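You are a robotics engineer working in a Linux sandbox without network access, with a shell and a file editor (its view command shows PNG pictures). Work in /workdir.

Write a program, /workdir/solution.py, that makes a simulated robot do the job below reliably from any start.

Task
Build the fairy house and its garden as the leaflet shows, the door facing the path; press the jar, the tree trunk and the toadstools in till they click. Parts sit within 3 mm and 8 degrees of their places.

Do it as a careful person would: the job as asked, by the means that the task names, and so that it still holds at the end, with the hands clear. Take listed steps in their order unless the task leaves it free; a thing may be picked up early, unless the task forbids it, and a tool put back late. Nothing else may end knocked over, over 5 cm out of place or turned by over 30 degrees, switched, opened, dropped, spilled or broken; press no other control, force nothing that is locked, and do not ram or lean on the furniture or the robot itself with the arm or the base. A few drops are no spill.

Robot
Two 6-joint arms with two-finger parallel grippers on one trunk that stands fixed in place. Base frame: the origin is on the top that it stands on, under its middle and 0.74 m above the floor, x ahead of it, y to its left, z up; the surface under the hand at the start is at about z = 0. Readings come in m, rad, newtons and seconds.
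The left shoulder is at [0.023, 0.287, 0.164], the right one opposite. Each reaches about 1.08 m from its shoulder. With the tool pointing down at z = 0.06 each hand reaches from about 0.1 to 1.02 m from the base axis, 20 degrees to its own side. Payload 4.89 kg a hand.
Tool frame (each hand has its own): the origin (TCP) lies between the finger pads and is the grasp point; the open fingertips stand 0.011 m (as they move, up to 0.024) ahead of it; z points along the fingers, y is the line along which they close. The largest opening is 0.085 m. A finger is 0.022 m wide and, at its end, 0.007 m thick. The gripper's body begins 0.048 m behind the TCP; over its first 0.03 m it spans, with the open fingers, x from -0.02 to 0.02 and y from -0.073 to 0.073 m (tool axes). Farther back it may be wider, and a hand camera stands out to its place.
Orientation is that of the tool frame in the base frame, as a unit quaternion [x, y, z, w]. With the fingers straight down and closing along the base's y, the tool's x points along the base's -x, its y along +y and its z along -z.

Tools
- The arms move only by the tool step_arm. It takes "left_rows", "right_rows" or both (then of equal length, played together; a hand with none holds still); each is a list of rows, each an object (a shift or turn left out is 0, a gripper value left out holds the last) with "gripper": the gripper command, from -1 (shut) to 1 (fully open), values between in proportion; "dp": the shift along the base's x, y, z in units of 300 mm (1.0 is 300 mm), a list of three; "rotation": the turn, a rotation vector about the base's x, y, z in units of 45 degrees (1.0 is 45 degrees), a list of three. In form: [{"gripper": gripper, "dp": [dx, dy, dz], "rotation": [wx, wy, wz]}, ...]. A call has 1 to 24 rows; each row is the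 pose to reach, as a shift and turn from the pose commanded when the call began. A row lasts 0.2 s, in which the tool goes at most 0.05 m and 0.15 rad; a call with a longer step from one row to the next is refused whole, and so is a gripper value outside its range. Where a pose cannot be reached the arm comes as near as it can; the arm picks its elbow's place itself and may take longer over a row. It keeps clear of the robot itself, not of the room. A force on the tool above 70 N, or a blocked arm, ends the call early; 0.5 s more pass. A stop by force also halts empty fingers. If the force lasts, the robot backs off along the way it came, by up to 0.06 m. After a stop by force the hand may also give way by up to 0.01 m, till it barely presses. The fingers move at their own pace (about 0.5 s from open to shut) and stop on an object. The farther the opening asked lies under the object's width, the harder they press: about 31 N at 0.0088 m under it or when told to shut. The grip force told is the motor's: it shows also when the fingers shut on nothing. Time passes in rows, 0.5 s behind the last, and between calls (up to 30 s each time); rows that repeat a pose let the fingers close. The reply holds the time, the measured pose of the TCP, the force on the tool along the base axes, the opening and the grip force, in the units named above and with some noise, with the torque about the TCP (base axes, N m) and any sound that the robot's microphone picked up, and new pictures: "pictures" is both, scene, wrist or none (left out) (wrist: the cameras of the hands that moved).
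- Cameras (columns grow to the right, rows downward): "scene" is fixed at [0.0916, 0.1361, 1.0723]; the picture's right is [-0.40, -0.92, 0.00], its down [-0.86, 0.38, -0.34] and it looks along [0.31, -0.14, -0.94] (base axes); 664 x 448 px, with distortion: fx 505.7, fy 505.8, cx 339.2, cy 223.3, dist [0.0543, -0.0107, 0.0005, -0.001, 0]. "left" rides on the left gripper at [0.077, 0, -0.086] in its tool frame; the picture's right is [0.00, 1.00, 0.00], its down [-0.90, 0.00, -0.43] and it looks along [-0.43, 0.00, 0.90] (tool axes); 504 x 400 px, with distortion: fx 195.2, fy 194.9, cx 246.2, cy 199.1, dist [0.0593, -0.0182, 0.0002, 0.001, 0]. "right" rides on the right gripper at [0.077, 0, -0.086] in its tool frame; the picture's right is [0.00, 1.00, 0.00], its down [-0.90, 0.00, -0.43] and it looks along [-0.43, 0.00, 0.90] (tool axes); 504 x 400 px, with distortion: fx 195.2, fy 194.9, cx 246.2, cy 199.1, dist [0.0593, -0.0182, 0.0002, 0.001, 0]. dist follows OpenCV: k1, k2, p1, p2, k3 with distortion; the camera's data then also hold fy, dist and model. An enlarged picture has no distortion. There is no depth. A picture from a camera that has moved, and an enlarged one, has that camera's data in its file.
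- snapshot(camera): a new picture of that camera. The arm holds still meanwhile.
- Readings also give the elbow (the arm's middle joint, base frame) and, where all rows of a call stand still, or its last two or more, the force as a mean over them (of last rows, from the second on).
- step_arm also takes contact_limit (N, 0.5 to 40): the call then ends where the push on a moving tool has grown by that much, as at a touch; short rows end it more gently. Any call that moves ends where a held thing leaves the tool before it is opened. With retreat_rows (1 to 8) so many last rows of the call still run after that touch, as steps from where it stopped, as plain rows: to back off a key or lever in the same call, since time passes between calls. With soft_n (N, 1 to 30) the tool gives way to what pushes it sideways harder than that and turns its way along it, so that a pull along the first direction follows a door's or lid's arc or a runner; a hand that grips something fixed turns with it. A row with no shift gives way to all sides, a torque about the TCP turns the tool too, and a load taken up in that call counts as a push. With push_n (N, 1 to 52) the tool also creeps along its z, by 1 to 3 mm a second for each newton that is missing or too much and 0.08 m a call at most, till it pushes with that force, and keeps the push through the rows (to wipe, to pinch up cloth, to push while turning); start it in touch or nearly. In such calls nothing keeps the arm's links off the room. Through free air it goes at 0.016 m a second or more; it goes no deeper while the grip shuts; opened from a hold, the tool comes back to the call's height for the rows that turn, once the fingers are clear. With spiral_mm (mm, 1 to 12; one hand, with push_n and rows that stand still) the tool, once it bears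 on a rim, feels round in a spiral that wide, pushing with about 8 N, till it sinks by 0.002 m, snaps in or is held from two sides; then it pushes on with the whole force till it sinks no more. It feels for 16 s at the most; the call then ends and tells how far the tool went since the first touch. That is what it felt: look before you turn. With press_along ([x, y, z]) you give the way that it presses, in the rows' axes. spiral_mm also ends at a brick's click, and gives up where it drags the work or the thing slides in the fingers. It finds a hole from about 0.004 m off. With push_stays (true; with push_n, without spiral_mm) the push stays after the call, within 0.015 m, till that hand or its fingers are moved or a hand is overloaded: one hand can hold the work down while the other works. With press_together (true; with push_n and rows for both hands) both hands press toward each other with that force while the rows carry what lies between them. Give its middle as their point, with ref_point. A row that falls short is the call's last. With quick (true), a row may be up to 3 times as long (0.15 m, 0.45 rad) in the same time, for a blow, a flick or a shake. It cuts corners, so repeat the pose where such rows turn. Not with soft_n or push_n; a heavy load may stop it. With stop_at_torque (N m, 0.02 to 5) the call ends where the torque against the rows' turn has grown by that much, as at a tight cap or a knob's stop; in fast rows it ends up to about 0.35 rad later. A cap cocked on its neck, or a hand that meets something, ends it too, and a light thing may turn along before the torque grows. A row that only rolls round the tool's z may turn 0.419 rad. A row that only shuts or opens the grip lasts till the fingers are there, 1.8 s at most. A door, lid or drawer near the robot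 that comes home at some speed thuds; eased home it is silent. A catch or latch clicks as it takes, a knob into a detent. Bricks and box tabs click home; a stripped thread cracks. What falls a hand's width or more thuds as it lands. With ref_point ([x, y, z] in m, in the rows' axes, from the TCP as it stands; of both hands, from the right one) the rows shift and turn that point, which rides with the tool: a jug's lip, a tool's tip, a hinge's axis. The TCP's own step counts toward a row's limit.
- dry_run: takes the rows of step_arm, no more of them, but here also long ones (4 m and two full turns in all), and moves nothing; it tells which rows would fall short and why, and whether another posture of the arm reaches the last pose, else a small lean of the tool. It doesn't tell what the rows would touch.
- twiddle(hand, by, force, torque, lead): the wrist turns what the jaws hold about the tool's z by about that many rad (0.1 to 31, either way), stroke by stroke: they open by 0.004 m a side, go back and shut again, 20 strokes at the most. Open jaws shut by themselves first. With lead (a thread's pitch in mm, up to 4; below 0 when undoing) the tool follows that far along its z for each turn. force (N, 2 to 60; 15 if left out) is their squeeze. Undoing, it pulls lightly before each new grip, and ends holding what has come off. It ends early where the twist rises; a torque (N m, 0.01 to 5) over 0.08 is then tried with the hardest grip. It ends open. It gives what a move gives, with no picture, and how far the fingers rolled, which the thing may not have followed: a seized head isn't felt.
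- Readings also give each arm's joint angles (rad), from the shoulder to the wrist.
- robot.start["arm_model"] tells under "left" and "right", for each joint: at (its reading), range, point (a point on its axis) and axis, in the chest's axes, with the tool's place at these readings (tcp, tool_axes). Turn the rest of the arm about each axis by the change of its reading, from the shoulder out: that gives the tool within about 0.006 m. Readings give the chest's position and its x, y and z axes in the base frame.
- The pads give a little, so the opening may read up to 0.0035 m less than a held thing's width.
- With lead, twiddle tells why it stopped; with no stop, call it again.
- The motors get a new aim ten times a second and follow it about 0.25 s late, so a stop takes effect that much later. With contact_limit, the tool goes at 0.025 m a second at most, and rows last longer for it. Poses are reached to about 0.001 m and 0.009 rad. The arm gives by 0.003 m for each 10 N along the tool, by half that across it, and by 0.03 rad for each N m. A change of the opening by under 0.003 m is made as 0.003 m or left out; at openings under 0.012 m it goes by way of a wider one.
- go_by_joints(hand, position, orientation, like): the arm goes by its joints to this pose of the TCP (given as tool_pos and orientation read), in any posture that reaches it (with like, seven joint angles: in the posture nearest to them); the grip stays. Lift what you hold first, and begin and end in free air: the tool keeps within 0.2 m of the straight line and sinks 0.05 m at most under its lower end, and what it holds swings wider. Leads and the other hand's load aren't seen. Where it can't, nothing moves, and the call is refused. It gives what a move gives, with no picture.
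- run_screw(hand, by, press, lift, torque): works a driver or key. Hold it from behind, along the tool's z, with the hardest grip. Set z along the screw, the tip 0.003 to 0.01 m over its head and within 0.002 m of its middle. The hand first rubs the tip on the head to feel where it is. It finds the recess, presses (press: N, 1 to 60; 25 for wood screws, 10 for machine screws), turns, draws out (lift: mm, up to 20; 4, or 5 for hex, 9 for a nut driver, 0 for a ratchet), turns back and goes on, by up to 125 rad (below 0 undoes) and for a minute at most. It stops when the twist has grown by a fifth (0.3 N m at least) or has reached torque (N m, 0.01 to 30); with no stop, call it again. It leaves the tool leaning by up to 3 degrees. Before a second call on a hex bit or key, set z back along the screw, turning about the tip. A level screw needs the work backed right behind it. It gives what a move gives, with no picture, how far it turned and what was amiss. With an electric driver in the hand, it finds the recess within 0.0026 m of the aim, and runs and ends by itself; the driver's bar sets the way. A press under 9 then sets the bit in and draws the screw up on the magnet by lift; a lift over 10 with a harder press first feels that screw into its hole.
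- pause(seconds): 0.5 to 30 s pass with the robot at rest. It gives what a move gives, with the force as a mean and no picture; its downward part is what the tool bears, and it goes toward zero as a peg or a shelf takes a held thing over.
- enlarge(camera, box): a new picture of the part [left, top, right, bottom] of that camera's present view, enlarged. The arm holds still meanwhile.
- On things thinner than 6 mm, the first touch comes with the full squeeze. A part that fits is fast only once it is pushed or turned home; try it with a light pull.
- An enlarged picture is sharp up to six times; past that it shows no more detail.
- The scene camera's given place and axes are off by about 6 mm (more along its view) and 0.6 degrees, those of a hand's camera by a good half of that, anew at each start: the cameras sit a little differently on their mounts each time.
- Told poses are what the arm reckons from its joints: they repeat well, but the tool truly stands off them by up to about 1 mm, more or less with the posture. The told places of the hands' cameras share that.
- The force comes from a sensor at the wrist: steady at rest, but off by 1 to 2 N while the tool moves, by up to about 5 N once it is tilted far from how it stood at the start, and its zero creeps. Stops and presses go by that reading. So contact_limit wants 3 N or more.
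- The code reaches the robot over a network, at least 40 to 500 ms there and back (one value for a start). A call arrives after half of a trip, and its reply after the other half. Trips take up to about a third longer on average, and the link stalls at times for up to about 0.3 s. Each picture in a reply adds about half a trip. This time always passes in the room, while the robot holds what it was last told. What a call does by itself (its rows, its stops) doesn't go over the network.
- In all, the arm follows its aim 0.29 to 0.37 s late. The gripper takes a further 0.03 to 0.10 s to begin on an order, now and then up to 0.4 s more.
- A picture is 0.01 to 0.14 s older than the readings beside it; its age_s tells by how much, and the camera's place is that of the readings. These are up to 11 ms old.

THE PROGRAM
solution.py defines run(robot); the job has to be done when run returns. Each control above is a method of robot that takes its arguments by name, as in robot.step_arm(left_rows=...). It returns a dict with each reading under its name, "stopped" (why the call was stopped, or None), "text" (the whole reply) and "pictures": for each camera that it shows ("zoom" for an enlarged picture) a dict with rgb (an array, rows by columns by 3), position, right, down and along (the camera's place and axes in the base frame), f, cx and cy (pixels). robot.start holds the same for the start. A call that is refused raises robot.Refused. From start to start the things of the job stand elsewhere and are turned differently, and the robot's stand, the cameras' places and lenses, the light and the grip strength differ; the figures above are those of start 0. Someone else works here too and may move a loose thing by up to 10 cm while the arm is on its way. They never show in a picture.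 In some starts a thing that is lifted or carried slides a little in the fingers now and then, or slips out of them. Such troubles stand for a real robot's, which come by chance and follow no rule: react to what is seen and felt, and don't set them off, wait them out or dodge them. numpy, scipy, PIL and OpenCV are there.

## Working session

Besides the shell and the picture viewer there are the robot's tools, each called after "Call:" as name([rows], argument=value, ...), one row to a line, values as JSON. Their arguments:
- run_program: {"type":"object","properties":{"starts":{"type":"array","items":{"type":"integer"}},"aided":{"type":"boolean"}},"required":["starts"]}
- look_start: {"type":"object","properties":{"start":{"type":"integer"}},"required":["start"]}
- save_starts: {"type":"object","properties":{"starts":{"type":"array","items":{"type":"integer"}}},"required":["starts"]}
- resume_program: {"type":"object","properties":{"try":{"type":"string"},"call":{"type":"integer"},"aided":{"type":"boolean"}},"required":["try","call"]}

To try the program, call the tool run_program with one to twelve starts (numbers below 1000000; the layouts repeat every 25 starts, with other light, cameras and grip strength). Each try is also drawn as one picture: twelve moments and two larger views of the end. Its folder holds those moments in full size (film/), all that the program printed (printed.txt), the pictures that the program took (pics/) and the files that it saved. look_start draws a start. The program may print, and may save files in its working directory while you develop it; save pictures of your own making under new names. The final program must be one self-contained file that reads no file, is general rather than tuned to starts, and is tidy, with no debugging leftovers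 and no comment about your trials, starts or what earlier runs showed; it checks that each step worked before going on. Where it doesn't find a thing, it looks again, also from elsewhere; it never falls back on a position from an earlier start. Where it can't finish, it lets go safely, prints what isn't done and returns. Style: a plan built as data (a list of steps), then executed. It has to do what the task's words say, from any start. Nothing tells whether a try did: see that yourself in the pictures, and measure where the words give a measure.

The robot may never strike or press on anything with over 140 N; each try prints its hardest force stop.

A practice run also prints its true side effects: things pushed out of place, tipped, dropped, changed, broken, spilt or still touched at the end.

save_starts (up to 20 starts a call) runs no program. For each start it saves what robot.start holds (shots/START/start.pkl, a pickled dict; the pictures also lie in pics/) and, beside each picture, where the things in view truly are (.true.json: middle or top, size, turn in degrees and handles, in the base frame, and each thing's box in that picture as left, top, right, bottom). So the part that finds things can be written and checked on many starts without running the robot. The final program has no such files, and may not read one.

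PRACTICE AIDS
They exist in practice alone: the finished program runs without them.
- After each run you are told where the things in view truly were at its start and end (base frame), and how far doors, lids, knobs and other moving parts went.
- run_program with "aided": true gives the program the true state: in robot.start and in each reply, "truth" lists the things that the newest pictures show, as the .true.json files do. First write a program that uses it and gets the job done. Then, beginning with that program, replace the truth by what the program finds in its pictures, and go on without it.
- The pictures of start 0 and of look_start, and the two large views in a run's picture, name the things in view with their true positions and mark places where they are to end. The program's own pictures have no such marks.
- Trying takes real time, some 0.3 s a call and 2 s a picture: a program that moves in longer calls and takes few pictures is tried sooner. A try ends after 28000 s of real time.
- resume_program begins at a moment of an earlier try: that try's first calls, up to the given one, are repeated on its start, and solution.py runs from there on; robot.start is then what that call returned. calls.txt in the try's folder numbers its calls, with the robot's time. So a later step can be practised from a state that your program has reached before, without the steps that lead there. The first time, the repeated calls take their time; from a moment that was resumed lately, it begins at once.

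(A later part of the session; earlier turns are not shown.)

```bash
cd /workdir && for s in 22 18; do echo == $s; grep -v hunch runs/022_start$s/log.txt | sed -n '/PLAN yellow/,$p' | grep -v "lower short\|track \|check_slab\|   #" | cut -c1-165 | head -62; done
```

```text
== 22
 126.5 PLAN yellow toadstool #52 right cost 0.2 w 26 open 40/40 lean 0/0 to [423.3, 162.5, 32.2] tilt 0 dir -82 yaw 31 SEAT
 141.3   holding 25.2
 146.1 in_hand yellow toadstool pic 24 sup 0.98 foot moved [-1.2, -1.7, 3.3] rot 1 belief | err [0.1, -0.1, 0.6]  seen | err [-1.4, -1.9, 3.9] true tilt 0 yaw 122.0
 156.2   press 9 7.3: 66.9 67.4/-1,-0,4 65.5/-2,-1,5 64.9/-2,-1,8 64.4/-2,-2,10 64.9/-0,0,0 drift [-0.2, 0.3]
 162.7   press 40 8.3: 64.9 65.0/-1,-1,5 64.6/-2,-2,8 63.8/-0,0,10 59.8/0,1,8 SNAP 59.8/0,0,10 59.8/-0,3,-2 drift [0.6, -0.3]
 171.9 examine yellow toadstool pic 27 0.81 [423.2, 162.1, 32.4] tilt 0 dir -2 yaw 27 True | err [0.2, -0.9, 0.4] true tilt 1 yaw 122.0
 171.9 BUILT yellow toadstool [-0.1, -0.3, 0.2] 0.0 cpu 95
 179.0 examine left side fence pic 29 0.77 [329.5, -212.6, 29.1] tilt 0 dir 58 yaw 90 True | err [-0.5, -0.6, 0.1] true tilt 0 yaw -90.0
 179.0 === LAY DOWN left side fence True
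 179.0 PLAN left side fence #86 right cost 1.3 w 58 open 72/72 lean 15/10 to [465.0, 29.8, 48.7] tilt 25 dir 180 yaw 90 
 199.6   holding 58.0
 220.1 examine left side fence pic 32 0.81 [449.3, 29.8, 25.4] tilt 90 dir 180 yaw -90 True | err [-0.7, -0.2, 0.4] true tilt 90 yaw -90.0
 220.1 PLAN left side fence #105 left cost 6.9 w 58 open 72/72 lean 45/45 to [430.5, 211.6, 33.0] tilt 0 dir -82 yaw -179 SEAT
 238.1   holding 58.0
 246.7 in_hand left side fence pic 34 sup 0.83 foot moved [1.2, -0.4, -1.5] rot 1 belief | err [-0.9, -0.6, 0.9]  seen | err [0.1, -1.1, -0.6] true tilt 0 yaw -180.0
 261.0 examine left side fence pic 37 0.56 [430.4, 211.1, 33.1] tilt 0 dir -4 yaw -180 True | err [-0.6, -0.9, 0.1] true tilt 0 yaw -180.0
 261.0 BUILT left side fence [-0.1, -0.5, 0.1] 0.7 cpu 108
 272.1 examine arch pic 39 0.81 [449.2, -165.4, 40.5] tilt 0 dir 160 yaw 90 True | err [-0.8, -0.4, -1.5] true tilt 0 yaw -90.0
 272.1 === LAY DOWN arch True
 272.1 PLAN arch #132 right cost 1.3 w 43 open 57/57 lean 15/10 to [435.0, -120.2, 50.9] tilt 25 dir 15 yaw 105 
 296.3   holding 42.9
 313.6 examine arch pic 42 0.78 [453.9, -114.3, 22.9] tilt 91 dir 15 yaw 105 True | err [-1.1, -0.3, -0.1] true tilt 90 yaw -75.0
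 313.6 PLAN arch #149 left cost 11.0 w 43 open 57/57 lean 31/60 to [378.2, 103.8, 51.3] tilt 0 dir -82 yaw 91 SEAT
 332.1   holding 42.9
 339.5 in_hand arch pic 44 sup 0.96 foot moved [-0.2, 0.5, -1.0] rot 0 belief | err [-0.8, -0.9, 0.1]  seen | err [-0.8, -0.5, -0.8] true tilt 1 yaw -90.0
 354.0   ! transfer the slab is not where it was
 394.3 examine arch pic 53 0.78 [452.5, -115.3, 22.7] tilt 91 dir 15 yaw 105 True | err [-0.5, -0.3, -0.3] true tilt 90 yaw -75.0
 394.3 PLAN arch #191 left cost 7.5 w 43 open 57/57 lean 31/60 to [377.8, 103.8, 45.3] tilt 0 dir -65 yaw 91 SEAT
 415.9   holding 42.9
 423.6 in_hand arch pic 55 sup 0.92 foot moved [-1.4, 0.2, -1.0] rot 1 belief | err [-0.4, -0.5, 0.7]  seen | err [-1.1, -0.2, -0.3] true tilt 1 yaw -87.0
 438.7   ! transfer the slab is not where it was
 475.2 examine arch pic 64 0.78 [450.6, -117.2, 22.6] tilt 90 dir 15 yaw 105 True | err [-1.4, -1.2, -0.4] true tilt 90 yaw -75.0
 475.2 PLAN arch #233 left cost 7.3 w 43 open 57/57 lean 30/60 to [378.0, 104.2, 45.3] tilt 0 dir -62 yaw 91 SEAT
 494.5   holding 42.3
 499.0   ! transfer stopped in row 4 (left hand): the held thing left the tool; the commanded pose is now the measured one
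 537.1 examine arch pic 73 0.74 [433.4, -56.0, 13.4] tilt 90 dir 32 yaw 122 True | err [-0.6, -1.0, -0.6] true tilt 90 yaw 122.0
 581.6 examine arch pic 81 0.78 [433.3, -55.7, 13.4] tilt 90 dir 32 yaw 122 True | err [-0.7, -0.7, -0.6] true tilt 90 yaw 122.0
 628.7 examine arch pic 89 0.80 [433.4, -56.3, 13.3] tilt 90 dir 32 yaw 122 True | err [-0.6, -1.3, -0.7] true tilt 90 yaw 122.0
 680.0 examine arch pic 97 0.76 [433.3, -56.2, 13.4] tilt 90 dir 32 yaw 122 True | err [-0.7, -1.2, -0.6] true tilt 90 yaw 122.0
 723.1 examine arch pic 105 0.76 [433.2, -55.8, 13.3] tilt 90 dir 32 yaw 122 True | err [-0.8, -0.8, -0.7] true tilt 90 yaw 122.0
 767.3 examine arch pic 113 0.81 [433.6, -56.0, 13.6] tilt 89 dir 32 yaw 121 True | err [-0.4, -1.0, -0.4] true tilt 90 yaw 122.0
 819.0 examine arch pic 121 0.76 [433.9, -55.7, 13.3] tilt 90 dir 32 yaw 122 True | err [-0.1, -0.7, -0.7] true tilt 90 yaw 122.0
 866.3 examine arch pic 129 0.79 [433.2, -56.0, 13.5] tilt 90 dir 32 yaw 122 True | err [-0.8, -1.0, -0.5] true tilt 90 yaw 122.0
 913.6 examine arch pic 137 0.77 [433.4, -55.6, 13.5] tilt 90 dir 32 yaw 122 True | err [-0.6, -0.6, -0.5] true tilt 90 yaw 122.0
 952.9   ! build the arch could not be put in its place
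 952.9 === FAILED arch the arch could not be put in its place
 958.8 examine right front fence pic 145 0.79 [274.8, -211.7, 28.6] tilt 0 dir -173 yaw 90 True | err [-0.2, 0.3, -0.4] true tilt 0 yaw -90.0
 958.8 === LAY DOWN right front fence True
 958.8 PLAN right front fence #440 right cost 1.5 w 58 open 72/72 lean 8/18 to [435.0, -195.0, 41.3] tilt 25 dir -15 yaw 75 
 976.0   holding 58.0
 992.1 examine right front fence pic 148 0.63 [444.1, -197.2, 21.2] tilt 90 dir -15 yaw 75 True | err [-0.9, -0.2, 0.2] true tilt 90 yaw -105.0
 992.1 PLAN right front fence #457 right cost 6.7 w 58 open 72/72 lean 53/37 to [379.2, 32.0, 33.0] tilt 0 dir -15 yaw 91 SEAT
1004.2   holding 58.0
1011.9 in_hand right front fence pic 150 sup 0.90 foot moved [-1.9, -0.4, -1.6] rot 0 belief | err [0.5, -0.1, 1.3]  seen | err [-1.3, -0.4, -0.3] true tilt 0 yaw -8
1022.4   press 9 10.0: 63.3 61.7/-0,0,-0 58.3/-0,0,-0 56.3/1,-2,1 55.0/0,-2,4 54.9/-1,-2,10 55.1/2,1,0 drift [-0.5, -0.5]
1031.6 examine right front fence pic 153 0.67 [379.1, 31.5, 32.5] tilt 0 dir -161 yaw 91 True | err [0.1, -0.5, -0.5] true tilt 0 yaw -89.0
1031.6 BUILT right front fence [-0.0, -0.5, -0.5] 0.1 cpu 254
1039.3 examine left front fence pic 155 0.79 [329.5, -118.1, 28.9] tilt 0 dir -11 yaw 90 True | err [-0.5, -0.1, -0.1] true tilt 0 yaw -90.0
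1039.3 === LAY DOWN left front fence True
1039.3 PLAN left front fence #488 right cost 1.3 w 58 open 72/72 lean 15/10 to [450.0, -135.0, 48.7] tilt 25 dir -165 yaw 105 
1061.3   holding 58.0
1078.5 examine left front fence pic 158 0.71 [434.8, -139.3, 21.5] tilt 91 dir -166 yaw -76 True | err [-0.2, -0.3, 0.5] true tilt 90 yaw -75.0
== 18
 191.2 PLAN yellow toadstool #77 right cost 13.5 w 22 open 30/36 lean 17/17 to [270.0, -136.9, 32.1] tilt 72 dir 42 yaw 130 
 216.3   ! pick_up the fingers closed to 0 mm on the yellow toadstool, which is not as planned
 216.3   ! transfer the fingers closed to 0 mm on the yellow toadstool, which is not as planned
 253.5 examine yellow toadstool pic 42 0.81 [336.2, -451.1, 10.1] tilt 72 dir 28 yaw 122 True | err [-0.8, -1.1, 0.1] true tilt 73 yaw 71.0
 253.5 PLAN yellow toadstool #105 right cost 5.2 w 26 open 32/40 lean 27/45 to [305.6, 11.5, 32.1] tilt 0 dir 23 yaw -134 SEAT
 273.8   holding 25.2
 282.4 in_hand yellow toadstool pic 44 sup 0.93 foot moved [-0.3, 0.2, 0.6] rot 3 belief | err [0.0, -0.5, -0.0]  seen | err [-0.2, -1.4, 0.6] true tilt 1 yaw 141.0
 291.6   press 9 10.4: 60.2 58.9/-1,-1,2 56.5/-2,0,3 55.5/-1,-1,7 54.6/-1,-0,10 54.7/-1,1,1 drift [0.3, -0.3]
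 296.8   press 40 7.9: 54.7 54.7/-2,0,7 51.2/-2,0,6 SNAP 50.4/-2,-0,8 50.3/-1,-1,13 50.4/-1,1,1 drift [0.1, 0.1]
 305.6 examine yellow toadstool pic 47 0.76 [305.0, 10.0, 31.6] tilt 0 dir -165 yaw -136 True | err [-0.0, -1.0, -0.4] true tilt 1 yaw 140.0
 305.6 BUILT yellow toadstool [-0.6, -1.5, -0.5] 0.0 cpu 131
 313.6 examine left side fence pic 49 0.76 [224.9, -266.5, 30.9] tilt 0 dir 1 yaw 89 True | err [-0.1, -1.5, 1.9] true tilt 0 yaw -90.0
 313.6 === LAY DOWN left side fence True
 313.6 PLAN left side fence #141 right cost 1.5 w 58 open 72/72 lean 23/2 to [285.0, -121.0, 46.6] tilt 25 dir -135 yaw 135 
 330.8   holding 57.5
 351.2 examine left side fence pic 52 0.65 [279.4, -127.7, 25.4] tilt 89 dir -136 yaw -46 True | err [-0.6, -0.7, 0.4] true tilt 90 yaw -46.0
 351.2 PLAN left side fence #161 right cost 2.8 w 58 open 72/72 lean 1/1 to [330.0, -121.0, 25.4] tilt 89 dir -76 yaw 14 
 367.6   holding 58.1
 386.0 examine left side fence pic 55 0.72 [329.8, -121.7, 25.2] tilt 90 dir -76 yaw 14 True | err [-0.2, -0.7, 0.2] true tilt 90 yaw 14.0
 386.0 PLAN left side fence #178 right cost 6.7 w 58 open 72/72 lean 45/45 to [312.6, 60.7, 33.0] tilt 0 dir 23 yaw -179 SEAT
 405.8   holding 56.8
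 416.8 in_hand left side fence pic 57 sup 0.67 foot moved [-0.9, -1.1, -2.1] rot 1 belief | err [1.5, -0.1, 2.5]  seen | err [0.7, -0.9, 0.4] true tilt 0 yaw -179.0
 432.8 examine left side fence pic 60 0.63 [311.7, 60.2, 33.3] tilt 0 dir 123 yaw -179 True | err [-0.3, -0.8, 0.3] true tilt 0 yaw -179.0
 432.8 BUILT left side fence [-0.9, -0.5, 0.3] 0.4 cpu 146
 442.0 examine arch pic 62 0.79 [399.1, -313.6, 41.3] tilt 0 dir 164 yaw 90 True | err [0.1, -0.6, -0.7] true tilt 2 yaw -90.0
 442.0 === LAY DOWN arch True
 442.0 PLAN arch #206 right cost 1.3 w 43 open 57/57 lean 15/10 to [390.0, -361.0, 55.9] tilt 25 dir 180 yaw 90 
 458.9   holding 43.2
 475.6 examine arch pic 65 0.76 [377.8, -354.3, 23.5] tilt 92 dir 161 yaw -109 True | err [0.8, -1.3, 0.5] true tilt 90 yaw -108.0
 475.6 PLAN arch #223 right cost 1.9 w 43 open 57/57 lean 2/2 to [390.0, -271.0, 23.5] tilt 92 dir 101 yaw -169 
 492.2   holding 42.5
 512.8 examine arch pic 68 0.77 [389.3, -270.4, 22.4] tilt 90 dir 102 yaw -168 True | err [0.3, -1.4, -0.6] true tilt 90 yaw -168.0
 512.8 PLAN arch #242 right cost 6.7 w 43 open 57/57 lean 45/45 to [260.8, -47.4, 45.3] tilt 0 dir 23 yaw -89 SEAT
 525.9   holding 42.8
 534.2 in_hand arch pic 70 sup 0.89 foot moved [1.9, -0.6, -1.1] rot 1 belief | err [-0.3, -0.4, -1.8]  seen | err [1.3, -0.8, -2.9] true tilt 0 yaw -89.0
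 548.5 examine arch pic 73 0.62 [261.1, -48.1, 44.2] tilt 0 dir -15 yaw -89 True | err [0.1, -1.1, -1.8] true tilt 0 yaw -89.0
 548.5 BUILT arch [0.3, -0.7, -1.1] 0.3 cpu 163
 556.8 examine right front fence pic 75 0.76 [279.2, -361.1, 29.6] tilt 0 dir 62 yaw 90 True | err [-0.8, -1.1, 0.6] true tilt 0 yaw -90.0
 556.8 === LAY DOWN right front fence True
 556.8 PLAN right front fence #267 right cost 1.3 w 58 open 72/72 lean 15/10 to [390.0, -376.0, 48.8] tilt 25 dir 135 yaw 45 
 572.7   holding 58.1
 593.2 examine right front fence pic 78 0.70 [378.9, -365.7, 21.4] tilt 91 dir 136 yaw -134 True | err [-0.1, -0.7, 0.4] true tilt 90 yaw -134.0
 593.2 PLAN right front fence #286 right cost 2.6 w 58 open 72/72 lean 1/1 to [390.0, -256.0, 21.4] tilt 91 dir 136 yaw -134 
 606.2   holding 58.1
 626.4 examine right front fence pic 81 0.67 [389.7, -255.7, 21.4] tilt 90 dir 136 yaw -134 True | err [-0.3, -0.7, 0.4] true tilt 90 yaw -134.0
 626.4 PLAN right front fence #305 right cost 7.5 w 58 open 72/66 lean 45/45 to [262.3, -119.4, 33.0] tilt 0 dir 23 yaw -89 SEAT
 639.7   holding 58.1
 646.1 in_hand right front fence pic 83 sup 0.47 foot moved [-2.5, -0.2, -0.2] rot 6 belief | err [-0.0, 0.1, 0.4]  seen | err [-0.1, -0.2, 0.1] true tilt 0 yaw -89.
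 661.3 examine right front fence pic 86 0.56 [262.8, -120.0, 32.2] tilt 0 dir 15 yaw -89 True | err [0.8, -1.0, -0.8] true tilt 0 yaw -89.0
 661.3 BUILT right front fence [0.6, -0.6, -0.8] 0.1 cpu 175
 669.7 examine left front fence pic 88 0.73 [279.8, -267.3, 29.7] tilt 0 dir -33 yaw 90 True | err [-0.2, -1.3, 0.7] true tilt 0 yaw -90.0
 669.7 === LAY DOWN left front fence True
 669.7 PLAN left front fence #329 right cost 1.3 w 58 open 72/72 lean 15/10 to [390.0, -256.0, 46.7] tilt 25 dir -165 yaw 105 
 686.9   holding 57.5
 706.3 examine left front fence pic 91 0.70 [374.2, -260.1, 21.4] tilt 91 dir -165 yaw -75 True | err [-0.8, -1.1, 0.4] true tilt 90 yaw -75.0
 706.3 PLAN left front fence #348 right cost 1.3 w 58 open 72/72 lean 0/0 to [255.0, -256.0, 21.4] tilt 91 dir -165 yaw -75 
 747.2   holding 58.1
 765.8 examine left front fence pic 94 0.68 [254.2, -257.1, 21.4] tilt 91 dir -165 yaw -75 True | err [0.2, -1.1, 0.4] true tilt 90 yaw -75.0
 765.8 PLAN left front fence #367 right cost 1.1 w 58 open 72/72 lean 0/0 to [390.0, -256.0, 21.4] tilt 91 dir -165 yaw -75 
 803.4   holding 58.1
 822.2 examine left front fence pic 97 0.64 [388.2, -256.4, 21.7] tilt 91 dir -165 yaw -75 True | err [0.2, -0.4, 0.7] true tilt 90 yaw -75.0
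 822.2 PLAN left front fence #386 right cost 3.2 w 58 open 68/72 lean 1/1 to [390.0, -376.0, 21.7] tilt 91 dir -105 yaw -15 
```

```bash
cd /workdir && cat src/10_shapes.py src/30_room.py
```

```text
# ---------------------------------------------------------------- shapes (millimetres)

@dataclass(eq=False)
class Piece:
    """A convex piece of one colour.  A piece with `faces` is a print on a surface that faces that way."""
    colour: str
    points: np.ndarray
    faces: np.ndarray = None

    @cached_property
    def planes(self):
        return np.unique(ConvexHull(self.points).equations.round(7), axis=0)

    @cached_property
    def middle(self):
        return (self.points.min(axis=0) + self.points.max(axis=0)) / 2

    @cached_property
    def size(self):
        return np.ptp(self.points, axis=0).max()

    def wire(self, pitch):
        """Points along the edges, about a pitch apart."""
        edges = np.unique(np.sort(ConvexHull(self.points).simplices[:, [0, 1, 1, 2, 2, 0]].reshape(-1, 2)), axis=0)
        points = np.vstack([np.linspace(a, b, int(norm(b - a) / pitch) + 2) for a, b in self.points[edges]])
        return points[np.unique(np.rint(1.5 * points / pitch), axis=0, return_index=True)[1]]

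    def contains(self, points, slack=0.0):
        return (points @ self.planes[:, :3].T + self.planes[:, 3] < slack).all(axis=-1)


def circle(count):
    angles = np.arange(count) * 2 * np.pi / count
    return np.c_[np.cos(angles), np.sin(angles)]


def lathe(colour, *profile, at=(0, 0)):
    """A solid of revolution from (radius, height) pairs."""
    rim = circle(48 if max(profile)[0] > 12 else 24)
    return Piece(colour, np.vstack([np.c_[at + r * rim, np.full(len(rim), h)] for r, h in profile]) * MM)


def arc(radius, height, middle, start=-90, end=90):
    """The (radius, height) pairs along an ellipse, between two latitudes."""
    return [(radius * np.cos(a), middle + height * np.sin(a)) for a in np.radians(np.linspace(start, end, 11))]


def solid(colour, corners):
    return Piece(colour, np.array(list(corners), float) * MM)


def picket(x):
    outline = [(-3.6, 11), (3.6, 11), (3.6, 39), (0, 44), (-3.6, 39)]
    return solid("white", [(x + across, y, z) for across, z in outline for y in (-3.15, 3.15)])


def plate(colour, length, width, height, corner):
    rim = corner * circle(32)
    rim += np.sign(rim + 1e-6) * [length / 2 - corner, width / 2 - corner]
    return solid(colour, [(*p, z) for p in rim for z in (0, height)])


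def spot(colour, radii, height, at=(0, 0), faces=UP):
    return Piece(colour, np.c_[at + circle(48) * radii, np.full(48, height)] * MM, faces)


def peg(radius, x=0):
    return lathe("peg", (radius - 0.8, 0), (radius, 1), (radius, 11), at=(x, 0))


def toadstool(colour):
    return [peg(4), lathe("cream", (6.6, 11), (5.6, 28.6)),
            lathe(colour, (12.6, 28.6), (13.05, 31.5), (12, 35.3), (10.1, 38.6), (7, 41.1), (3, 42.3))]


def hoop(radius, height, tube):
    """A half ring of tube that stands in the x-z plane."""
    rings = [moved(shift(z=height) @ turn("y", -a), np.insert(tube * circle(16) + (radius, 0), 2, 0, axis=1))
             for a in range(0, 181, 20)]
    return [Piece("pink", np.vstack(pair) * MM) for pair in zip(rings, rings[1:])]


STOOL_SEATS = [(-58, -22), (58, -22), (78, 53)]
TRUNK_SEAT, RING = (-86, 54), (0, 30)
SMALL_HOLES = [(s * x, y) for s in (-1, 1) for x, y in [(17, -68), (50, -68), (94, -68), (107, -36), (107, 8)]]
TAIL = solid("blue", [(x, y, z + d) for x in (-2.9, 2.9) for y, z in ((5, 18), (12.9, 22.7)) for d in (-1, 1)])

SHAPES = {
    "slab": [plate("lawn", 240, 170, 22, 12.7)]
            + [spot("white", (9.35, 6.1), 22.5, (2 * (i % 2) - 1, -7 - 14 * i)) for i in range(6)]
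            + [spot("dark", 3.5, 22, at) for at in SMALL_HOLES]
            + [spot("dark", 4.5, 22, at) for at in STOOL_SEATS + [TRUNK_SEAT]]
            + [lathe("wood", (28.8, 22), (28.8, 32), at=RING), spot("dark", 25.5, 32, RING), spot("wood", 21.5, 32, RING)],
    "board": [plate("wood", 200, 240, 18, 6)],
    "leaflet": [solid("paper", [(x, y, z) for x in (-210, 210) for y, z in ((0, 0), (135, 265), (140, 263), (5, 0))])],
    "candle": [lathe("white", (17.9, 0), (17.9, 17.5), (17, 19)),
               lathe("yellow", (3, 19), (4.3, 23.5), (3.2, 30.5), (0.3, 37.5))],
    "jar": [lathe("cream", (29, 15), (29, 75.5)), spot("white", 29, 75.5), spot("white", 29, 15, faces=-UP),
            lathe("glass", (25, 0), (25, 15)), lathe("glass", (29, 75.5), (27, 78))],
    "yellow toadstool": toadstool("yellow"),
    "red toadstool": toadstool("red"),
    "trunk": [peg(4), lathe("bark", (8.5, 11), (6.5, 51)), lathe("peg", (3, 51), (3, 70), (2.2, 71))],
    "crown": [lathe("leaf", *arc(21.4, 22.9, 19, -56, 56)), spot("dark", 3.4, 38), spot("dark", 3.4, 0, faces=-UP)],
    "bird": [peg(3), lathe("blue", (4.8, 11), (7.3, 14), (8.15, 18), (7.2, 22), (4.8, 25.2)),
             lathe("blue", *arc(5.55, 5.55, 28.5), at=(0, -1.9)), TAIL,
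             solid("yellow", [(0, -11.7, 28.7)] + [(x, -7.1, 28.7 + z) for x, z in 1.7 * circle(8)])],
    "roof": [lathe("red", (43.1, 0), (42.2, 5), (39.7, 10), (36, 16), (31, 22), (24, 27), (14, 31), (8, 33)),
             lathe("grey", (10.5, 31), (10.5, 50)), spot("dark", 3.4, 50)],
    "pot": [peg(3), lathe("clay", (7.5, 11), (6.8, 26)), lathe("clay", (8, 26), (8, 30)), spot("grey", 5.5, 30)],
    "fence": [peg(3, -22), peg(3, 22)] + [picket(x) for x in range(-22, 23, 11)]
             + [solid("white", product((-29, 29), (-2, 2), (h - 2, h + 2))) for h in (19.8, 33)],
    "arch": [peg(3, -17), peg(3, 17)] + hoop(17, 47.7, 4.3)
            + [lathe("pink", (4.3, 11), (4.3, 47.7), at=(x, 0)) for x in (-17, 17)],
}
SUPPORTS = ("slab", "board", "leaflet")
PEG_LENGTH = 0.011


@dataclass(eq=False)
class Thing:
    name: str
    kind: str
    pose: np.ndarray = None         # None while it is not known, or the thing is in a hand
    trail: tuple = ()               # the places where to look for it first if it goes missing
    built: bool = False
    clicked: bool = False
    facing_known: bool = True

    @property
    def pieces(self):
        return SHAPES[self.kind]

    @cached_property
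    def points(self):
        return np.vstack([piece.points for piece in self.pieces])

    @cached_property
    def middle(self):
        return (self.points.min(axis=0) + self.points.max(axis=0)) / 2

    @cached_property
    def radius(self):
        return norm(self.points - self.middle, axis=1).max()

    @property
    def centre(self):
        return moved(self.pose, self.middle)[0]

    @property
    def top(self):
        return moved(self.pose, self.points[:, 2].max() * UP)[0]

    def upright(self, pose):
        """The pose with a slight lean taken out."""
        axis = pose[:3, 2] * np.sign(pose[2, 2])
        if angle(axis, UP) > 7:
            return pose
        middle = shift(*moved(pose, self.middle)[0])
        return middle @ twist(np.r_[0, 0, 0, np.cross(axis, UP)]) @ inv(middle) @ pose


# ---------------------------------------------------------------- what the arms must keep clear of

CELL, MAP_CORNER, MAP_SIZE = 0.002, np.array([-0.3, -0.9]), (600, 950)
NEAREST_WALL, WALL_BEHIND_LEAFLET, SIDE_WALL = 0.685, 0.225, -0.69
SHELF_DEPTH, SHELF_HEIGHT = 0.235, 0.585
ABOVE_LEAFLET, ABOVE_PARTS, PERCH = 0.28, 0.115, 0.075
CAMERA_POLE = np.array([(x, 0.0, z, 0.06) for x in (-0.03, 0.02) for z in np.arange(0, 1.0, 0.06)])
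FINGER_ROOM, UNDER_FINGERS = (0.002, 0.004, 0.006, 0.010), 0.0005
SPARE = 0.006                                   # the arm stays only where it has this much more room than it needs
UNDERSIDE = np.array([direction(a, lean) for a in range(0, 360, 45) for lean in (90, 135)] + [-UP])


class Relief:
    """A height map of the given things.  Whatever stays above it can also rise straight up."""

    def __init__(self, things):
        self.heights = np.zeros(MAP_SIZE, np.float32)
        self.grown = {0: self.heights}
        for thing in things:
            for piece in thing.pieces:
                if piece.faces is None:
                    self.add(piece, thing.pose)

    def add(self, piece, pose):
        corners = (moved(pose, piece.points)[:, :2] - MAP_CORNER) / CELL
        low = np.clip(np.floor(corners.min(axis=0)), 0, MAP_SIZE).astype(int)
        high = np.clip(np.ceil(corners.max(axis=0)) + 1, 0, MAP_SIZE).astype(int)
        window = slice(low[0], high[0]), slice(low[1], high[1])
        planes = piece.planes @ inv(pose)
        room = -(np.moveaxis(np.mgrid[window], 0, -1) * CELL + MAP_CORNER) @ planes[:, :2].T - planes[:, 3]
        upper = planes[:, 2] > 1e-6
        top = (room[..., upper] / planes[upper, 2]).min(axis=-1)
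        bottom = (room[..., ~upper] / np.minimum(planes[~upper, 2], -1e-6)).max(axis=-1)
        self.heights[window] = np.maximum(self.heights[window], np.where(bottom <= top, top, 0))

    def at(self, points, margin=0.0):
        """The greatest height within a margin of each point."""
        cells = round(margin / CELL)
        if cells not in self.grown:
            disc = np.hypot(*np.mgrid[-cells:cells + 1, -cells:cells + 1]) <= cells + 0.45
            self.grown[cells] = cv2.dilate(self.heights, disc.astype(np.uint8))
        index = np.clip(np.rint((points[..., :2] - MAP_CORNER) / CELL).astype(int), 0, np.subtract(MAP_SIZE, 1))
        return self.grown[cells][index[..., 0], index[..., 1]]

    def below(self, points, margin, height):
        """Whether each set of points keeps a margin to the sides and a height above everything."""
        return (points[..., 2] >= self.at(points, margin) + height).all(axis=-1)


class Room:
    """The things whose places are known, the walls, and the robot itself."""

    def __init__(self, things):
        self.things = {thing.name: thing for thing in things}
        self.parts = [thing for thing in things if thing.kind not in SUPPORTS]
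        self.slab, self.leaflet = self.things["slab"], self.things["leaflet"]
        self.held = None
        self.resting_arm = {}
        self.reliefs = {}
        self.random, self.whim = np.random.default_rng(0), 0.0

    def whims(self, count):
        """Chance costs that grow with each setback, so that a new attempt differs from the last."""
        return self.whim * self.random.random(count)

    def known(self, but=None):
        return [thing for thing in self.things.values() if thing.pose is not None and thing is not but]

    def missing(self):
        return [part for part in self.parts if part.pose is None and part is not self.held]

    def neighbours(self, thing):
        """The loose parts that may be in the way of fingers that reach for a thing, the nearest first."""
        gaps = {part: norm(part.centre - thing.centre) - part.radius - thing.radius
                for part in self.known(thing) if part in self.parts and not part.built}
        return sorted((part for part in gaps if gaps[part] < 0.03), key=gaps.get)

    def relief_of(self, things):
        key = b"".join(thing.pose.tobytes() for thing in things)
        if key not in self.reliefs:
            self.reliefs = dict(list(self.reliefs.items())[-2:])
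            self.reliefs[key] = Relief(things)
        return self.reliefs[key]

    def relief(self, but=None):
        return self.relief_of(self.known(but))

    def ground(self, place):
        """What a part at a place may rest on: the supports or, high up, what has been built."""
        return self.relief_of([thing for thing in self.known() if thing.kind in SUPPORTS or thing.built and place[2] > PERCH])

    def settled(self, thing, pose):
        """The pose of a lying part with a slight gap between it and the ground taken out."""
        points = moved(pose, thing.points)
        above = np.min(points[:, 2] - self.ground(points[0]).at(points))
        return shift(z=-above) @ pose if pose[2, 2] < 0.9 and abs(above) < 0.0022 else pose

    def reachable(self, hand, tools, spare=0.0):
        """Whether the arm can take each tool pose, clear of the robot, the walls, the shelf and the things."""
        joints = joints_for(hand, tools, 8 * spare)
        free = ~np.isnan(joints[:, 0])
        if free.any():
            body = posture(hand, joints[free])[1]
            wall = NEAREST_WALL if self.leaflet.pose is None else self.leaflet.pose[0, 3] + WALL_BEHIND_LEAFLET
            x, y, z, radius = np.moveaxis(np.hstack(body) + (0, 0, 0, spare), -1, 0)
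            shelf = (x + radius > wall - SHELF_DEPTH) & (z + radius > SHELF_HEIGHT)
            good = ~(shelf | (x + radius > wall - 0.02) | (y - radius < SIDE_WALL)).any(axis=1)
            good &= apart(np.hstack([body.links, body.hand]), body.root) > 0.037 + spare
            good &= apart(np.hstack(body[1:]), self.resting_arm[OTHER[hand]]) > 0.066 + spare
            good &= apart(np.hstack(body[1:]), CAMERA_POLE) > 0.034 + spare
            good &= apart(body.root, CAMERA_POLE) > 0.03 + spare
            low = np.hstack([body.elbow, body.links, body.heel])[:, :, None]
            under = (low[..., :3] + low[..., 3:] * UNDERSIDE).reshape(len(low), -1, 3)
            free[free] = good & self.relief().below(under, 0.018 + spare, 0.014 + spare)
        return free

    def finger_room(self, hand, tools, opening, but=None, spare=SPARE):
        """The sideways room that the fingers have in each tool pose; 0 where they cannot come down to it."""
        fingers, body, _ = gripper(round(opening, 3))
        relief = self.relief(but)
        free = ~np.isnan(joints_for(hand, tools)[:, 0])
        free[free] = relief.below(moved(tools[free], fingers), FINGER_ROOM[0], UNDER_FINGERS)
        free[free] = relief.below(moved(tools[free], body), 0.006, 0.005)
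        for lift in (0, 0.04, 0.08):
            free[free] = self.reachable(hand, shift(z=lift) @ tools[free], spare)
        room = np.zeros(len(tools))
        points = moved(tools[free], fingers)
        room[free] = np.max([margin * relief.below(points, margin, UNDER_FINGERS) for margin in FINGER_ROOM], axis=0)
        return room

    def aloft(self, hand, tools, opening, load=None, spare=0.0):
        """Whether the hand, with the points of what it carries, is well clear of everything in each pose."""
        points = moved(tools, np.vstack(gripper(round(opening, 3))[:2] + (() if load is None else (load,))))
        floor = ABOVE_LEAFLET if self.leaflet.pose is None else ABOVE_PARTS if self.missing() else 0
        free = self.relief().below(points, 0.016, 0.015) & (points[..., 2].min(axis=-1, initial=1) > floor)
        free[free] = self.reachable(hand, tools[free], spare)
        return free

    def hover(self, hand, tool, opening, load=None):
        """The lowest pose straight above a tool pose in which the hand is well clear of everything."""
        tools = np.array([shift(z=height) @ tool for height in np.arange(0.016, 0.3, 0.004)])
        for tool in tools[self.aloft(hand, tools, opening, load)]:
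            return shift(z=0.002) @ tool
        raise Setback("there is no room for the hand above the place")

    def in_sight(self, hand, tools, target, radius):
        """Whether the arms leave the hand's camera a free view of a ball, from each of some reachable tool poses."""
        along = np.linspace(0, 0.9, 10)[:, None]
        cone = target + along * ((tools @ CAMERA)[:, None, :3, 3] - target)
        cone = np.dstack([cone, np.broadcast_to(min(radius, 0.03) * (1 - along), (len(tools), 10, 1))])
        arm = np.hstack(posture(hand, joints_for(hand, tools))[1][:-1])
        return (apart(cone, arm) > 0) & (apart(cone, self.resting_arm[OTHER[hand]]) > 0)

    def free_spots(self, thing, count):
        """Level places, well apart, where the thing can be put down with the most room round it."""
        relief, middle = self.relief(thing), self.slab.centre
        spots = np.array(list(product(np.arange(0.18, self.leaflet.pose[0, 3], 0.015),
                                      middle[1] + np.arange(-0.36, 0.36, 0.015), [0.0])))
        spots[:, 2] = relief.at(spots)
        radii = np.arange(0.004, 0.11, 0.008)
        rises = relief.at(spots[:, None, None] + radii[:, None, None] * np.c_[circle(48), np.zeros(48)], 0.004)
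        rises = rises - spots[:, 2, None, None]
        level = (np.abs(rises[:, radii < thing.radius + 0.01]) < 0.001).all(axis=(1, 2)) & (spots[:, 2] < 0.025)
        crowding = np.clip(rises.max(axis=2) / 0.03, 0, 1) @ (0.004 / radii)
        cost = 3 * crowding + 2 * norm(spots - thing.centre, axis=1) + 2 * norm(spots - middle, axis=1)
        chosen = []
        for spot in spots[level][np.argsort(cost[level])]:
            if len(chosen) < count and all(norm(spot - other) > 0.05 for other in [thing.centre, *chosen]):
                chosen.append(spot)
        return chosen
```

```bash
cd /workdir && cat src/20_arm.py src/40_motion.py; cat dev/s24.py; grep -v hunch runs/022_start22/log.txt | sed -n '/PLAN arch #149/,/examine arch pic 53/p' | cut -c1-170
```

```text
# ---------------------------------------------------------------- arms and grippers

SHOULDER = np.array([0.06, -0.42, 0.164])      # of the right arm; the left arm is its mirror image
UPPER_ARM, FOREARM, WRIST_SIDE, WRIST_STEP, WRIST_TO_TCP = 0.425, 0.392, 0.134, 0.1, 0.242
JOINT_RANGES = np.array([(-2.05, 2.05), (-1.55, 1.9), (0.3, 2.84), (-1.1, 4.7), (0.3, 2.53), (-3.0, 3.0)])
MIRROR = {"right": np.diag([1.0, 1, 1, 1]), "left": np.diag([1.0, -1, 1, 1])}
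OTHER = {"right": "left", "left": "right"}
WIDEST = 0.085
CAMERA = shift(0.077, 0, -0.0855) @ turn("y", -25.65) @ turn("z", 90)

# Balls (x, y, z, radius) round the parts of an arm; the heel is the forearm's end beyond the first wrist joint.
Body = namedtuple("Body", "root elbow links heel hand")


def arm_plane(swing):
    """The forward and the sideways direction of the plane in which the arm bends."""
    cos, sin = np.cos(swing), np.sin(swing)
    return np.stack([cos, sin, 0 * cos], -1), np.stack([-sin, cos, 0 * cos], -1)


def joints_for(hand, tools, spare=0.0):
    """The joint angles for tool poses; not-a-number where a pose takes a joint to within `spare` of its end."""
    tools = MIRROR[hand] @ tools @ MIRROR[hand]
    x, z = tools[..., :3, 0], tools[..., :3, 2]
    wrist = tools[..., :3, 3] - WRIST_TO_TCP * z - SHOULDER
    with np.errstate(invalid="ignore"):
        out = norm(wrist[..., :2], axis=-1)
        swing = np.arctan2(wrist[..., 1], wrist[..., 0]) - np.arcsin(WRIST_SIDE / np.where(out > 0.16, out, np.nan))
        ahead, side = arm_plane(swing)
        lean = np.arctan2(-np.sum(z * ahead, -1), -z[..., 2])
        step = np.cos(lean)[..., None] * ahead - np.sin(lean)[..., None] * UP
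        reach = wrist - WRIST_STEP * step
        far, high = np.sum(reach * ahead, -1), reach[..., 2]
        elbow = np.arccos((far ** 2 + high ** 2 - UPPER_ARM ** 2 - FOREARM ** 2) / (2 * UPPER_ARM * FOREARM))
        lift = np.arctan2(far, high) - np.arctan2(FOREARM * np.sin(elbow), UPPER_ARM + FOREARM * np.cos(elbow))
        roll = np.arctan2(np.sum(x * np.cross(step, z), -1), -np.sum(x * step, -1))
        joints = np.stack([swing, lift, elbow, lift + elbow - lean, np.arccos(np.sum(z * side, -1)), roll], -1)
    within = ((joints >= JOINT_RANGES[:, 0] + spare) & (joints <= JOINT_RANGES[:, 1] - spare)).all(axis=-1)
    return np.where(within[..., None], joints, np.nan)


def posture(hand, joints):
    """The tool poses and the arm's body for some sets of joint angles."""
    swing, lift, elbow, bend, sway, roll = joints.T[..., None]
    ahead, side = arm_plane(swing[:, 0])
    upper = np.sin(lift) * ahead + np.cos(lift) * UP
    fore = np.sin(lift + elbow) * ahead + np.cos(lift + elbow) * UP
    lean = lift + elbow - bend
    step = np.cos(lean) * ahead - np.sin(lean) * UP
    z = np.cos(sway) * side - np.sin(sway) * (np.cos(lean) * UP + np.sin(lean) * ahead)
    x = np.sin(roll) * np.cross(step, z) - np.cos(roll) * step
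    y = np.cross(z, x)
    base = SHOULDER + 0 * z
    knee = base + UPPER_ARM * upper + FOREARM * fore
    wrist = knee + WRIST_SIDE * side + WRIST_STEP * step
    tcp = wrist + WRIST_TO_TCP * z
    tools = np.tile(np.eye(4), (len(z), 1, 1))
    tools[:, :3] = np.stack([x, y, z, tcp], -1)

    def balls(*rods):
        chain = [np.c_[a + t * (b - a), np.full(len(z), r)] for a, b, r, n in rods for t in np.linspace(0, 1, n)]
        return np.stack(chain, axis=1) @ MIRROR[hand]

    return MIRROR[hand] @ tools @ MIRROR[hand], Body(
        root=balls((base - 0.13 * UP, base + 0.02 * UP, 0.06, 5),
                   (base + 0.038 * side, base + 0.158 * side, 0.06, 4),
                   (base + 0.138 * side, base + 0.138 * side + UPPER_ARM * upper, 0.05, 14)),
        elbow=balls((knee - FOREARM * fore, knee - 0.27 * fore, 0.045, 4)),
        links=balls((knee - 0.23 * fore, knee - 0.03 * fore, 0.042, 6),
                    (knee - 0.013 * side, knee + 0.127 * side, 0.04, 5),
                    (wrist - 0.11 * step, wrist + 0.01 * step, 0.04, 4),
                    (wrist - 0.02 * z, tcp - 0.14 * z, 0.04, 4)),
        heel=balls((knee + 0.025 * fore, knee, 0.06, 1)),
        hand=balls((tcp - 0.115 * z, tcp - 0.09 * z, 0.04, 2),
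                   (tcp - 0.07 * z - 0.055 * y, tcp - 0.07 * z + 0.055 * y, 0.02, 4),
                   (tcp - 0.05 * y, tcp + 0.05 * y, 0.015, 4),
                   (tcp + 0.08 * x - 0.093 * z, tcp, 0.025, 1)))


def apart(balls, others):
    """The least distance between two sets of balls."""
    between = norm(balls[..., :, None, :3] - others[..., None, :, :3], axis=-1)
    return (between - balls[..., :, None, 3] - others[..., None, :, 3]).min(axis=(-1, -2))


def fingertip(opening):
    """How far the fingertips stand ahead of the TCP."""
    return float(np.sqrt(0.0571 ** 2 - (opening / 2 - 0.005) ** 2)) - 0.0321


def skin(xs, ys, zs, pitch):
    """Points on the faces of a box, and on those of its mirror image on the other finger's side."""
    axes = [np.linspace(a, b, int(np.ceil(abs(b - a) / pitch)) + 1) for a, b in (xs, ys, zs)]
    points = np.array(list(product(*axes)))
    points = points[((points == points.min(axis=0)) | (points == points.max(axis=0))).any(axis=1)]
    return [points, points * (1, -1, 1)]


Gripper = namedtuple("Gripper", "fingers body pieces")


@lru_cache(maxsize=None)
def gripper(opening):
    """Points on the fingers and on the rest of the hand, and the pieces that its own camera sees."""
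    inner, tip = opening / 2, fingertip(opening)
    fingers = (skin((-0.011, 0.011), (inner, inner + 0.0075), (tip - 0.006, tip), 0.004)
               + skin((-0.011, 0.011), (inner, inner + 0.015), (tip - 0.038, tip - 0.008), 0.005))
    links = (skin((-0.016, 0.016), (inner, inner + 0.03), (tip - 0.055, tip - 0.042), 0.01)
             + skin((-0.02, 0.02), (0.0, 0.04 + opening / 2.6), (-0.08, -0.045), 0.012))
    camera = skin((0.062, 0.094), (0.0, 0.022), (-0.112, -0.078), 0.012)
    barrel = [np.c_[0.038 * circle(20), np.full(20, z)] for z in np.arange(-0.15, -0.06, 0.012)]
    return Gripper(np.vstack(fingers), np.vstack(links + camera + barrel), [Piece("hand", p) for p in fingers + links])


# ---------------------------------------------------------------- moving the arms

PARKED = {"left": shift(0.38, 0.58, 0.27) @ tool_facing(0), "right": shift(0.38, -0.52, 0.27) @ tool_facing(0)}
ROW_SHIFT, ROW_TURN, ROWS_A_CALL = 0.04, 0.135, 20
TOUCH = 4.5                 # newtons
GIVE = 0.0003               # how far the arm gives under a push along the tool, per newton


def line(start, end, step=ROW_SHIFT):
    """Evenly spaced poses after `start`, up to `end`."""
    offset, spin = gap(start, end)
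    count = int(max(1, np.ceil(norm(offset) / step), np.ceil(norm(spin) / ROW_TURN)))
    origin = shift(*start[:3, 3])
    return np.array([origin @ twist(np.r_[offset, spin] * t) @ inv(origin) @ start
                     for t in np.arange(1, count + 1) / count])


def swing(hand, start, end):
    """Poses after `start`, up to `end`, for an even motion of the joints, if both are within reach."""
    first, last = joints_for(hand, np.array([start, end]))
    if np.isnan(first + last).any():
        return line(start, end)

    def poses(count):
        return posture(hand, np.linspace(first, last, count + 1))[0]

    trial = poses(12)
    longest = max(max(norm(offset) / ROW_SHIFT, norm(spin) / ROW_TURN) for offset, spin in map(gap, trial, trial[1:]))
    return poses(int(np.ceil(max(12 * longest, np.abs(last - first).max() / 0.2, 1))))[1:]


def raised(pose, height):
    return shift(z=max(0.0, height - pose[2, 3])) @ pose


class Arms:
    """Moves one arm at a time while the other is parked."""

    def __init__(self, robot, room):
        self.robot, self.room = robot, room
        self.reading = robot.start
        self.active, self.stops = None, []
        self.load = None                # points of the part in the active hand, in the tool's frame
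        self.idle_force = np.zeros(3)
        self.clicks = 0
        for hand, pose in PARKED.items():
            room.resting_arm[hand] = np.hstack(posture(hand, joints_for(hand, pose[None]))[1])[0]

    def tool(self, hand):
        pose = shift(*self.reading[hand + "_tool_pos"])
        pose[:3, :3] = Rotation.from_quat(self.reading[hand + "_orientation"]).as_matrix()
        return pose

    def opening(self, hand):
        return float(np.clip(self.reading[hand + "_width"], 0, WIDEST))

    def above(self, hand, pose):
        return self.tool(hand)[2, 3] - pose[2, 3]

    def send(self, hand, rows, **options):
        """Runs one call, and tells why it was stopped, if it was."""
        try:
            self.reading = self.robot.step_arm(**{hand + "_rows": rows}, **options)
        except self.robot.Refused as refusal:
            raise Setback(f"the robot refused a move ({refusal})") from refusal
        self.clicks += any(said.startswith("heard") and ("snap" in said or "click" in said)
                           for said in self.reading["text"].splitlines())
        return self.reading["stopped"]

    def run(self, hand, poses, **options):
        """Goes through some poses, and tells why the arm stopped on the way, if it did."""
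        for part in np.array_split(poses, int(np.ceil(len(poses) / ROWS_A_CALL))):
            rows = [{"dp": list(offset / 0.3), "rotation": list(spin / (np.pi / 4))}
                    for offset, spin in (gap(self.tool(hand), pose) for pose in part)]
            if stopped := self.send(hand, rows + rows[-1:], **options):
                return stopped
            if norm(gap(self.tool(hand), part[-1])[0]) > 0.008:
                raise Setback("the arm fell short of its aim")
        return None

    def follow(self, hand, poses):
        """Moves through free air."""
        if stopped := self.run(hand, poses):
            raise Setback(stopped)

    def straight(self, hand, pose, step=ROW_SHIFT):
        self.follow(hand, line(self.tool(hand), pose, step))

    def lower(self, hand, pose):
        """Goes down to a pose until something is touched, slowly at the end; gives the height still to go."""
        self.idle_force = np.array(self.reading[hand + "_force"])
        near = shift(z=min(0.014, self.above(hand, pose))) @ pose
        self.run(hand, np.r_[line(self.tool(hand), near, 0.005), line(near, pose, 0.002)], contact_limit=TOUCH)
        return self.above(hand, pose)

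    def press(self, hand, force, travel):
        """Presses straight down, step by step, up to a force or a travel; after a click only lightly."""
        start, aim, clicks = self.tool(hand)[:3, 3], np.zeros(3), self.clicks
        for _ in range(20):
            felt, gone = self.reading[hand + "_force"] - self.idle_force, self.tool(hand)[:3, 3] - start
            lacking = (force if self.clicks == clicks else min(force, 2 * TOUCH)) - felt[2]
            if lacking < 0 or -gone[2] > travel:
                break
            step = np.r_[np.clip((GIVE * felt[:2] - gone[:2]) / 2, -MM, MM), -min(GIVE * lacking + MM, 0.0025)]
            aim = aim + step
            if self.send(hand, [{"dp": list(step / 0.3)}]):
                return
        self.send(hand, [{"dp": list((self.tool(hand)[:3, 3] - start - aim) / 0.3)}])

    def feel_for_hole(self, hand):
        self.send(hand, [{}] * 5, push_n=2 * TOUCH, press_along=[0, 0, -1], spiral_mm=4)

    def grip(self, hand, opening):
        if abs(opening - self.opening(hand)) > 0.002:
            self.send(hand, [{"gripper": float(np.clip(2 * opening / WIDEST - 1, -1, 1))}])

    def route(self, hand, start, end):
        """The lowest free way: straight up, across, straight down.  None if there is none."""
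        for height in np.arange(min(start[2, 3], end[2, 3]), 0.46, 0.025):
            a, b = raised(start, height), raised(end, height)
            if not self.room.reachable(hand, np.r_[line(start, a), line(end, b)]).all():
                continue
            for across in (line(a, b), swing(hand, a, b)):
                finely = np.concatenate([[a]] + [line(p, q, 0.014) for p, q in zip([a, *across], across)])
                if self.room.aloft(hand, finely, self.opening(hand), self.load if hand == self.active else None).all():
                    legs = [(start, line(start, a)), (a, across), (b, line(b, end))]
                    return [poses for first, poses in legs if not np.allclose(first, poses[-1], atol=3e-4)]
        return None

    def way(self, hand, start, end):
        """A route, if need be by way of the middle of the arm's reach."""
        if (legs := self.route(hand, start, end)) is not None:
            return legs
        for x, height in product((0.38, 0.3), (0.26, 0.32)):
            between = MIRROR[hand] @ shift(x, -0.16, height) @ tool_facing(0) @ MIRROR[hand]
            halves = self.route(hand, start, between), self.route(hand, between, end)
            if None not in halves:
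                return halves[0] + halves[1]
        return None

    def take(self, hand):
        if self.active not in (None, hand):
            self.park()
        self.active = hand

    def go(self, hand, end):
        """Moves to a pose; out of a corner the arm first goes back by its last few stops."""
        self.take(hand)
        here, legs = self.tool(hand), []
        for stop in [here, *self.stops[:4]]:
            if (back := self.route(hand, here, stop)) is not None:
                here, legs = stop, legs + back
                if (onward := self.way(hand, here, end)) is not None:
                    self.stops.insert(0, end)
                    for poses in legs + onward:
                        self.follow(hand, poses)
                    return
        raise Setback("there is no free way for the arm")

    def park(self):
        if self.active:
            self.go(self.active, PARKED[self.active])
            self.active, self.stops = None, []

    def clear_the_table(self):
        for hand, parked in PARKED.items():
            self.straight(hand, parked)


from load import *
def loadsome(run,idx):
    R=pickle.load(open(f'/workdir/runs/{run}/rec.pkl','rb'))['rec']; out=[]
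    for i in idx:
        r=R[i-1]; T=r['told']; v=View(dict(rgb=cv2.imdecode(np.frombuffer(r['png'],'u1'),1),f=r['f'],cx=r['middle'][0],cy=r['middle'][1],position=T[:3,3],right=T[:3,0],down=T[:3,1],along=T[:3,2]),r['hand'],inv(T)@r['camera'],r['tool'],r['opening']); v.rec=r; v.truth=r['truth']; out.append(v)
    return out
def room_at(run,i):
    R=pickle.load(open(f'/workdir/runs/{run}/rec.pkl','rb'))['rec']
    return Room([Thing(n,k,p) for n,k,p in R[i-1]['things']])
if __name__=='__main__':
  ims=[]
  for run,idx in (('016_start2',(84,85)),('016_start2',(90,91)),('016_start13',(103,104))):
    V=loadsome(run,idx); room=room_at(run,idx[-1]+1); th=room.things['bird']; others=room.known(th); res=[]
    for roll in range(0,360,15):
        f=refine(th,th.pose@turn('z',roll),V,others,FREELY,reaches=np.geomspace(3,.8,7)); sc=agreement(th,f.pose,V,others)
        res.append((sc+.6*f.support,sc,f.support,heading(f.pose[2,:3]),f.pose))
    print(run,[t['yaw'] for t in V[-1].truth if 'bird' in t['name']],' '.join('%.2f/%.2f/%.0f'%r[1:4] for r in sorted(res,key=lambda r:-r[0])[:9]))
    best=max(res,key=lambda r:r[0])[-1]
    for v in V: ims.append(draw(v,th,best,others,(255,0,0),k=2)[200:600,300:700])
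  montage(ims,3)
 313.6 PLAN arch #149 left cost 11.0 w 43 open 57/57 lean 31/60 to [378.2, 103.8, 51.3] tilt 0 dir -82 yaw 91 SEAT
 325.5 track arch pic 43 sup 0.93 moved [1.0, 0.4, -0.0] | err [-0.1, 0.1, -0.1] true tilt 90 yaw -75.0
 330.3   lower short 0.2
 332.1   holding 42.9
 339.5 in_hand arch pic 44 sup 0.96 foot moved [-0.2, 0.5, -1.0] rot 0 belief | err [-0.8, -0.9, 0.1]  seen | err [-0.8, -0.5, -0.8] true tilt 1 yaw -90.0
 339.5   ! track the slab is not where it was
 351.1   lower short 1.3
 354.0   ! transfer the slab is not where it was
 371.7 check_slab sup 0.90 [445.8, 104.8, 16.0] tilt 0 dir -65 yaw -89 | err [-0.2, -0.2, -0.0] true tilt 0 yaw -89.0
 394.3 examine arch pic 53 0.78 [452.5, -115.3, 22.7] tilt 91 dir 15 yaw 105 True | err [-0.5, -0.3, -0.3] true tilt 90 yaw -75.0
```

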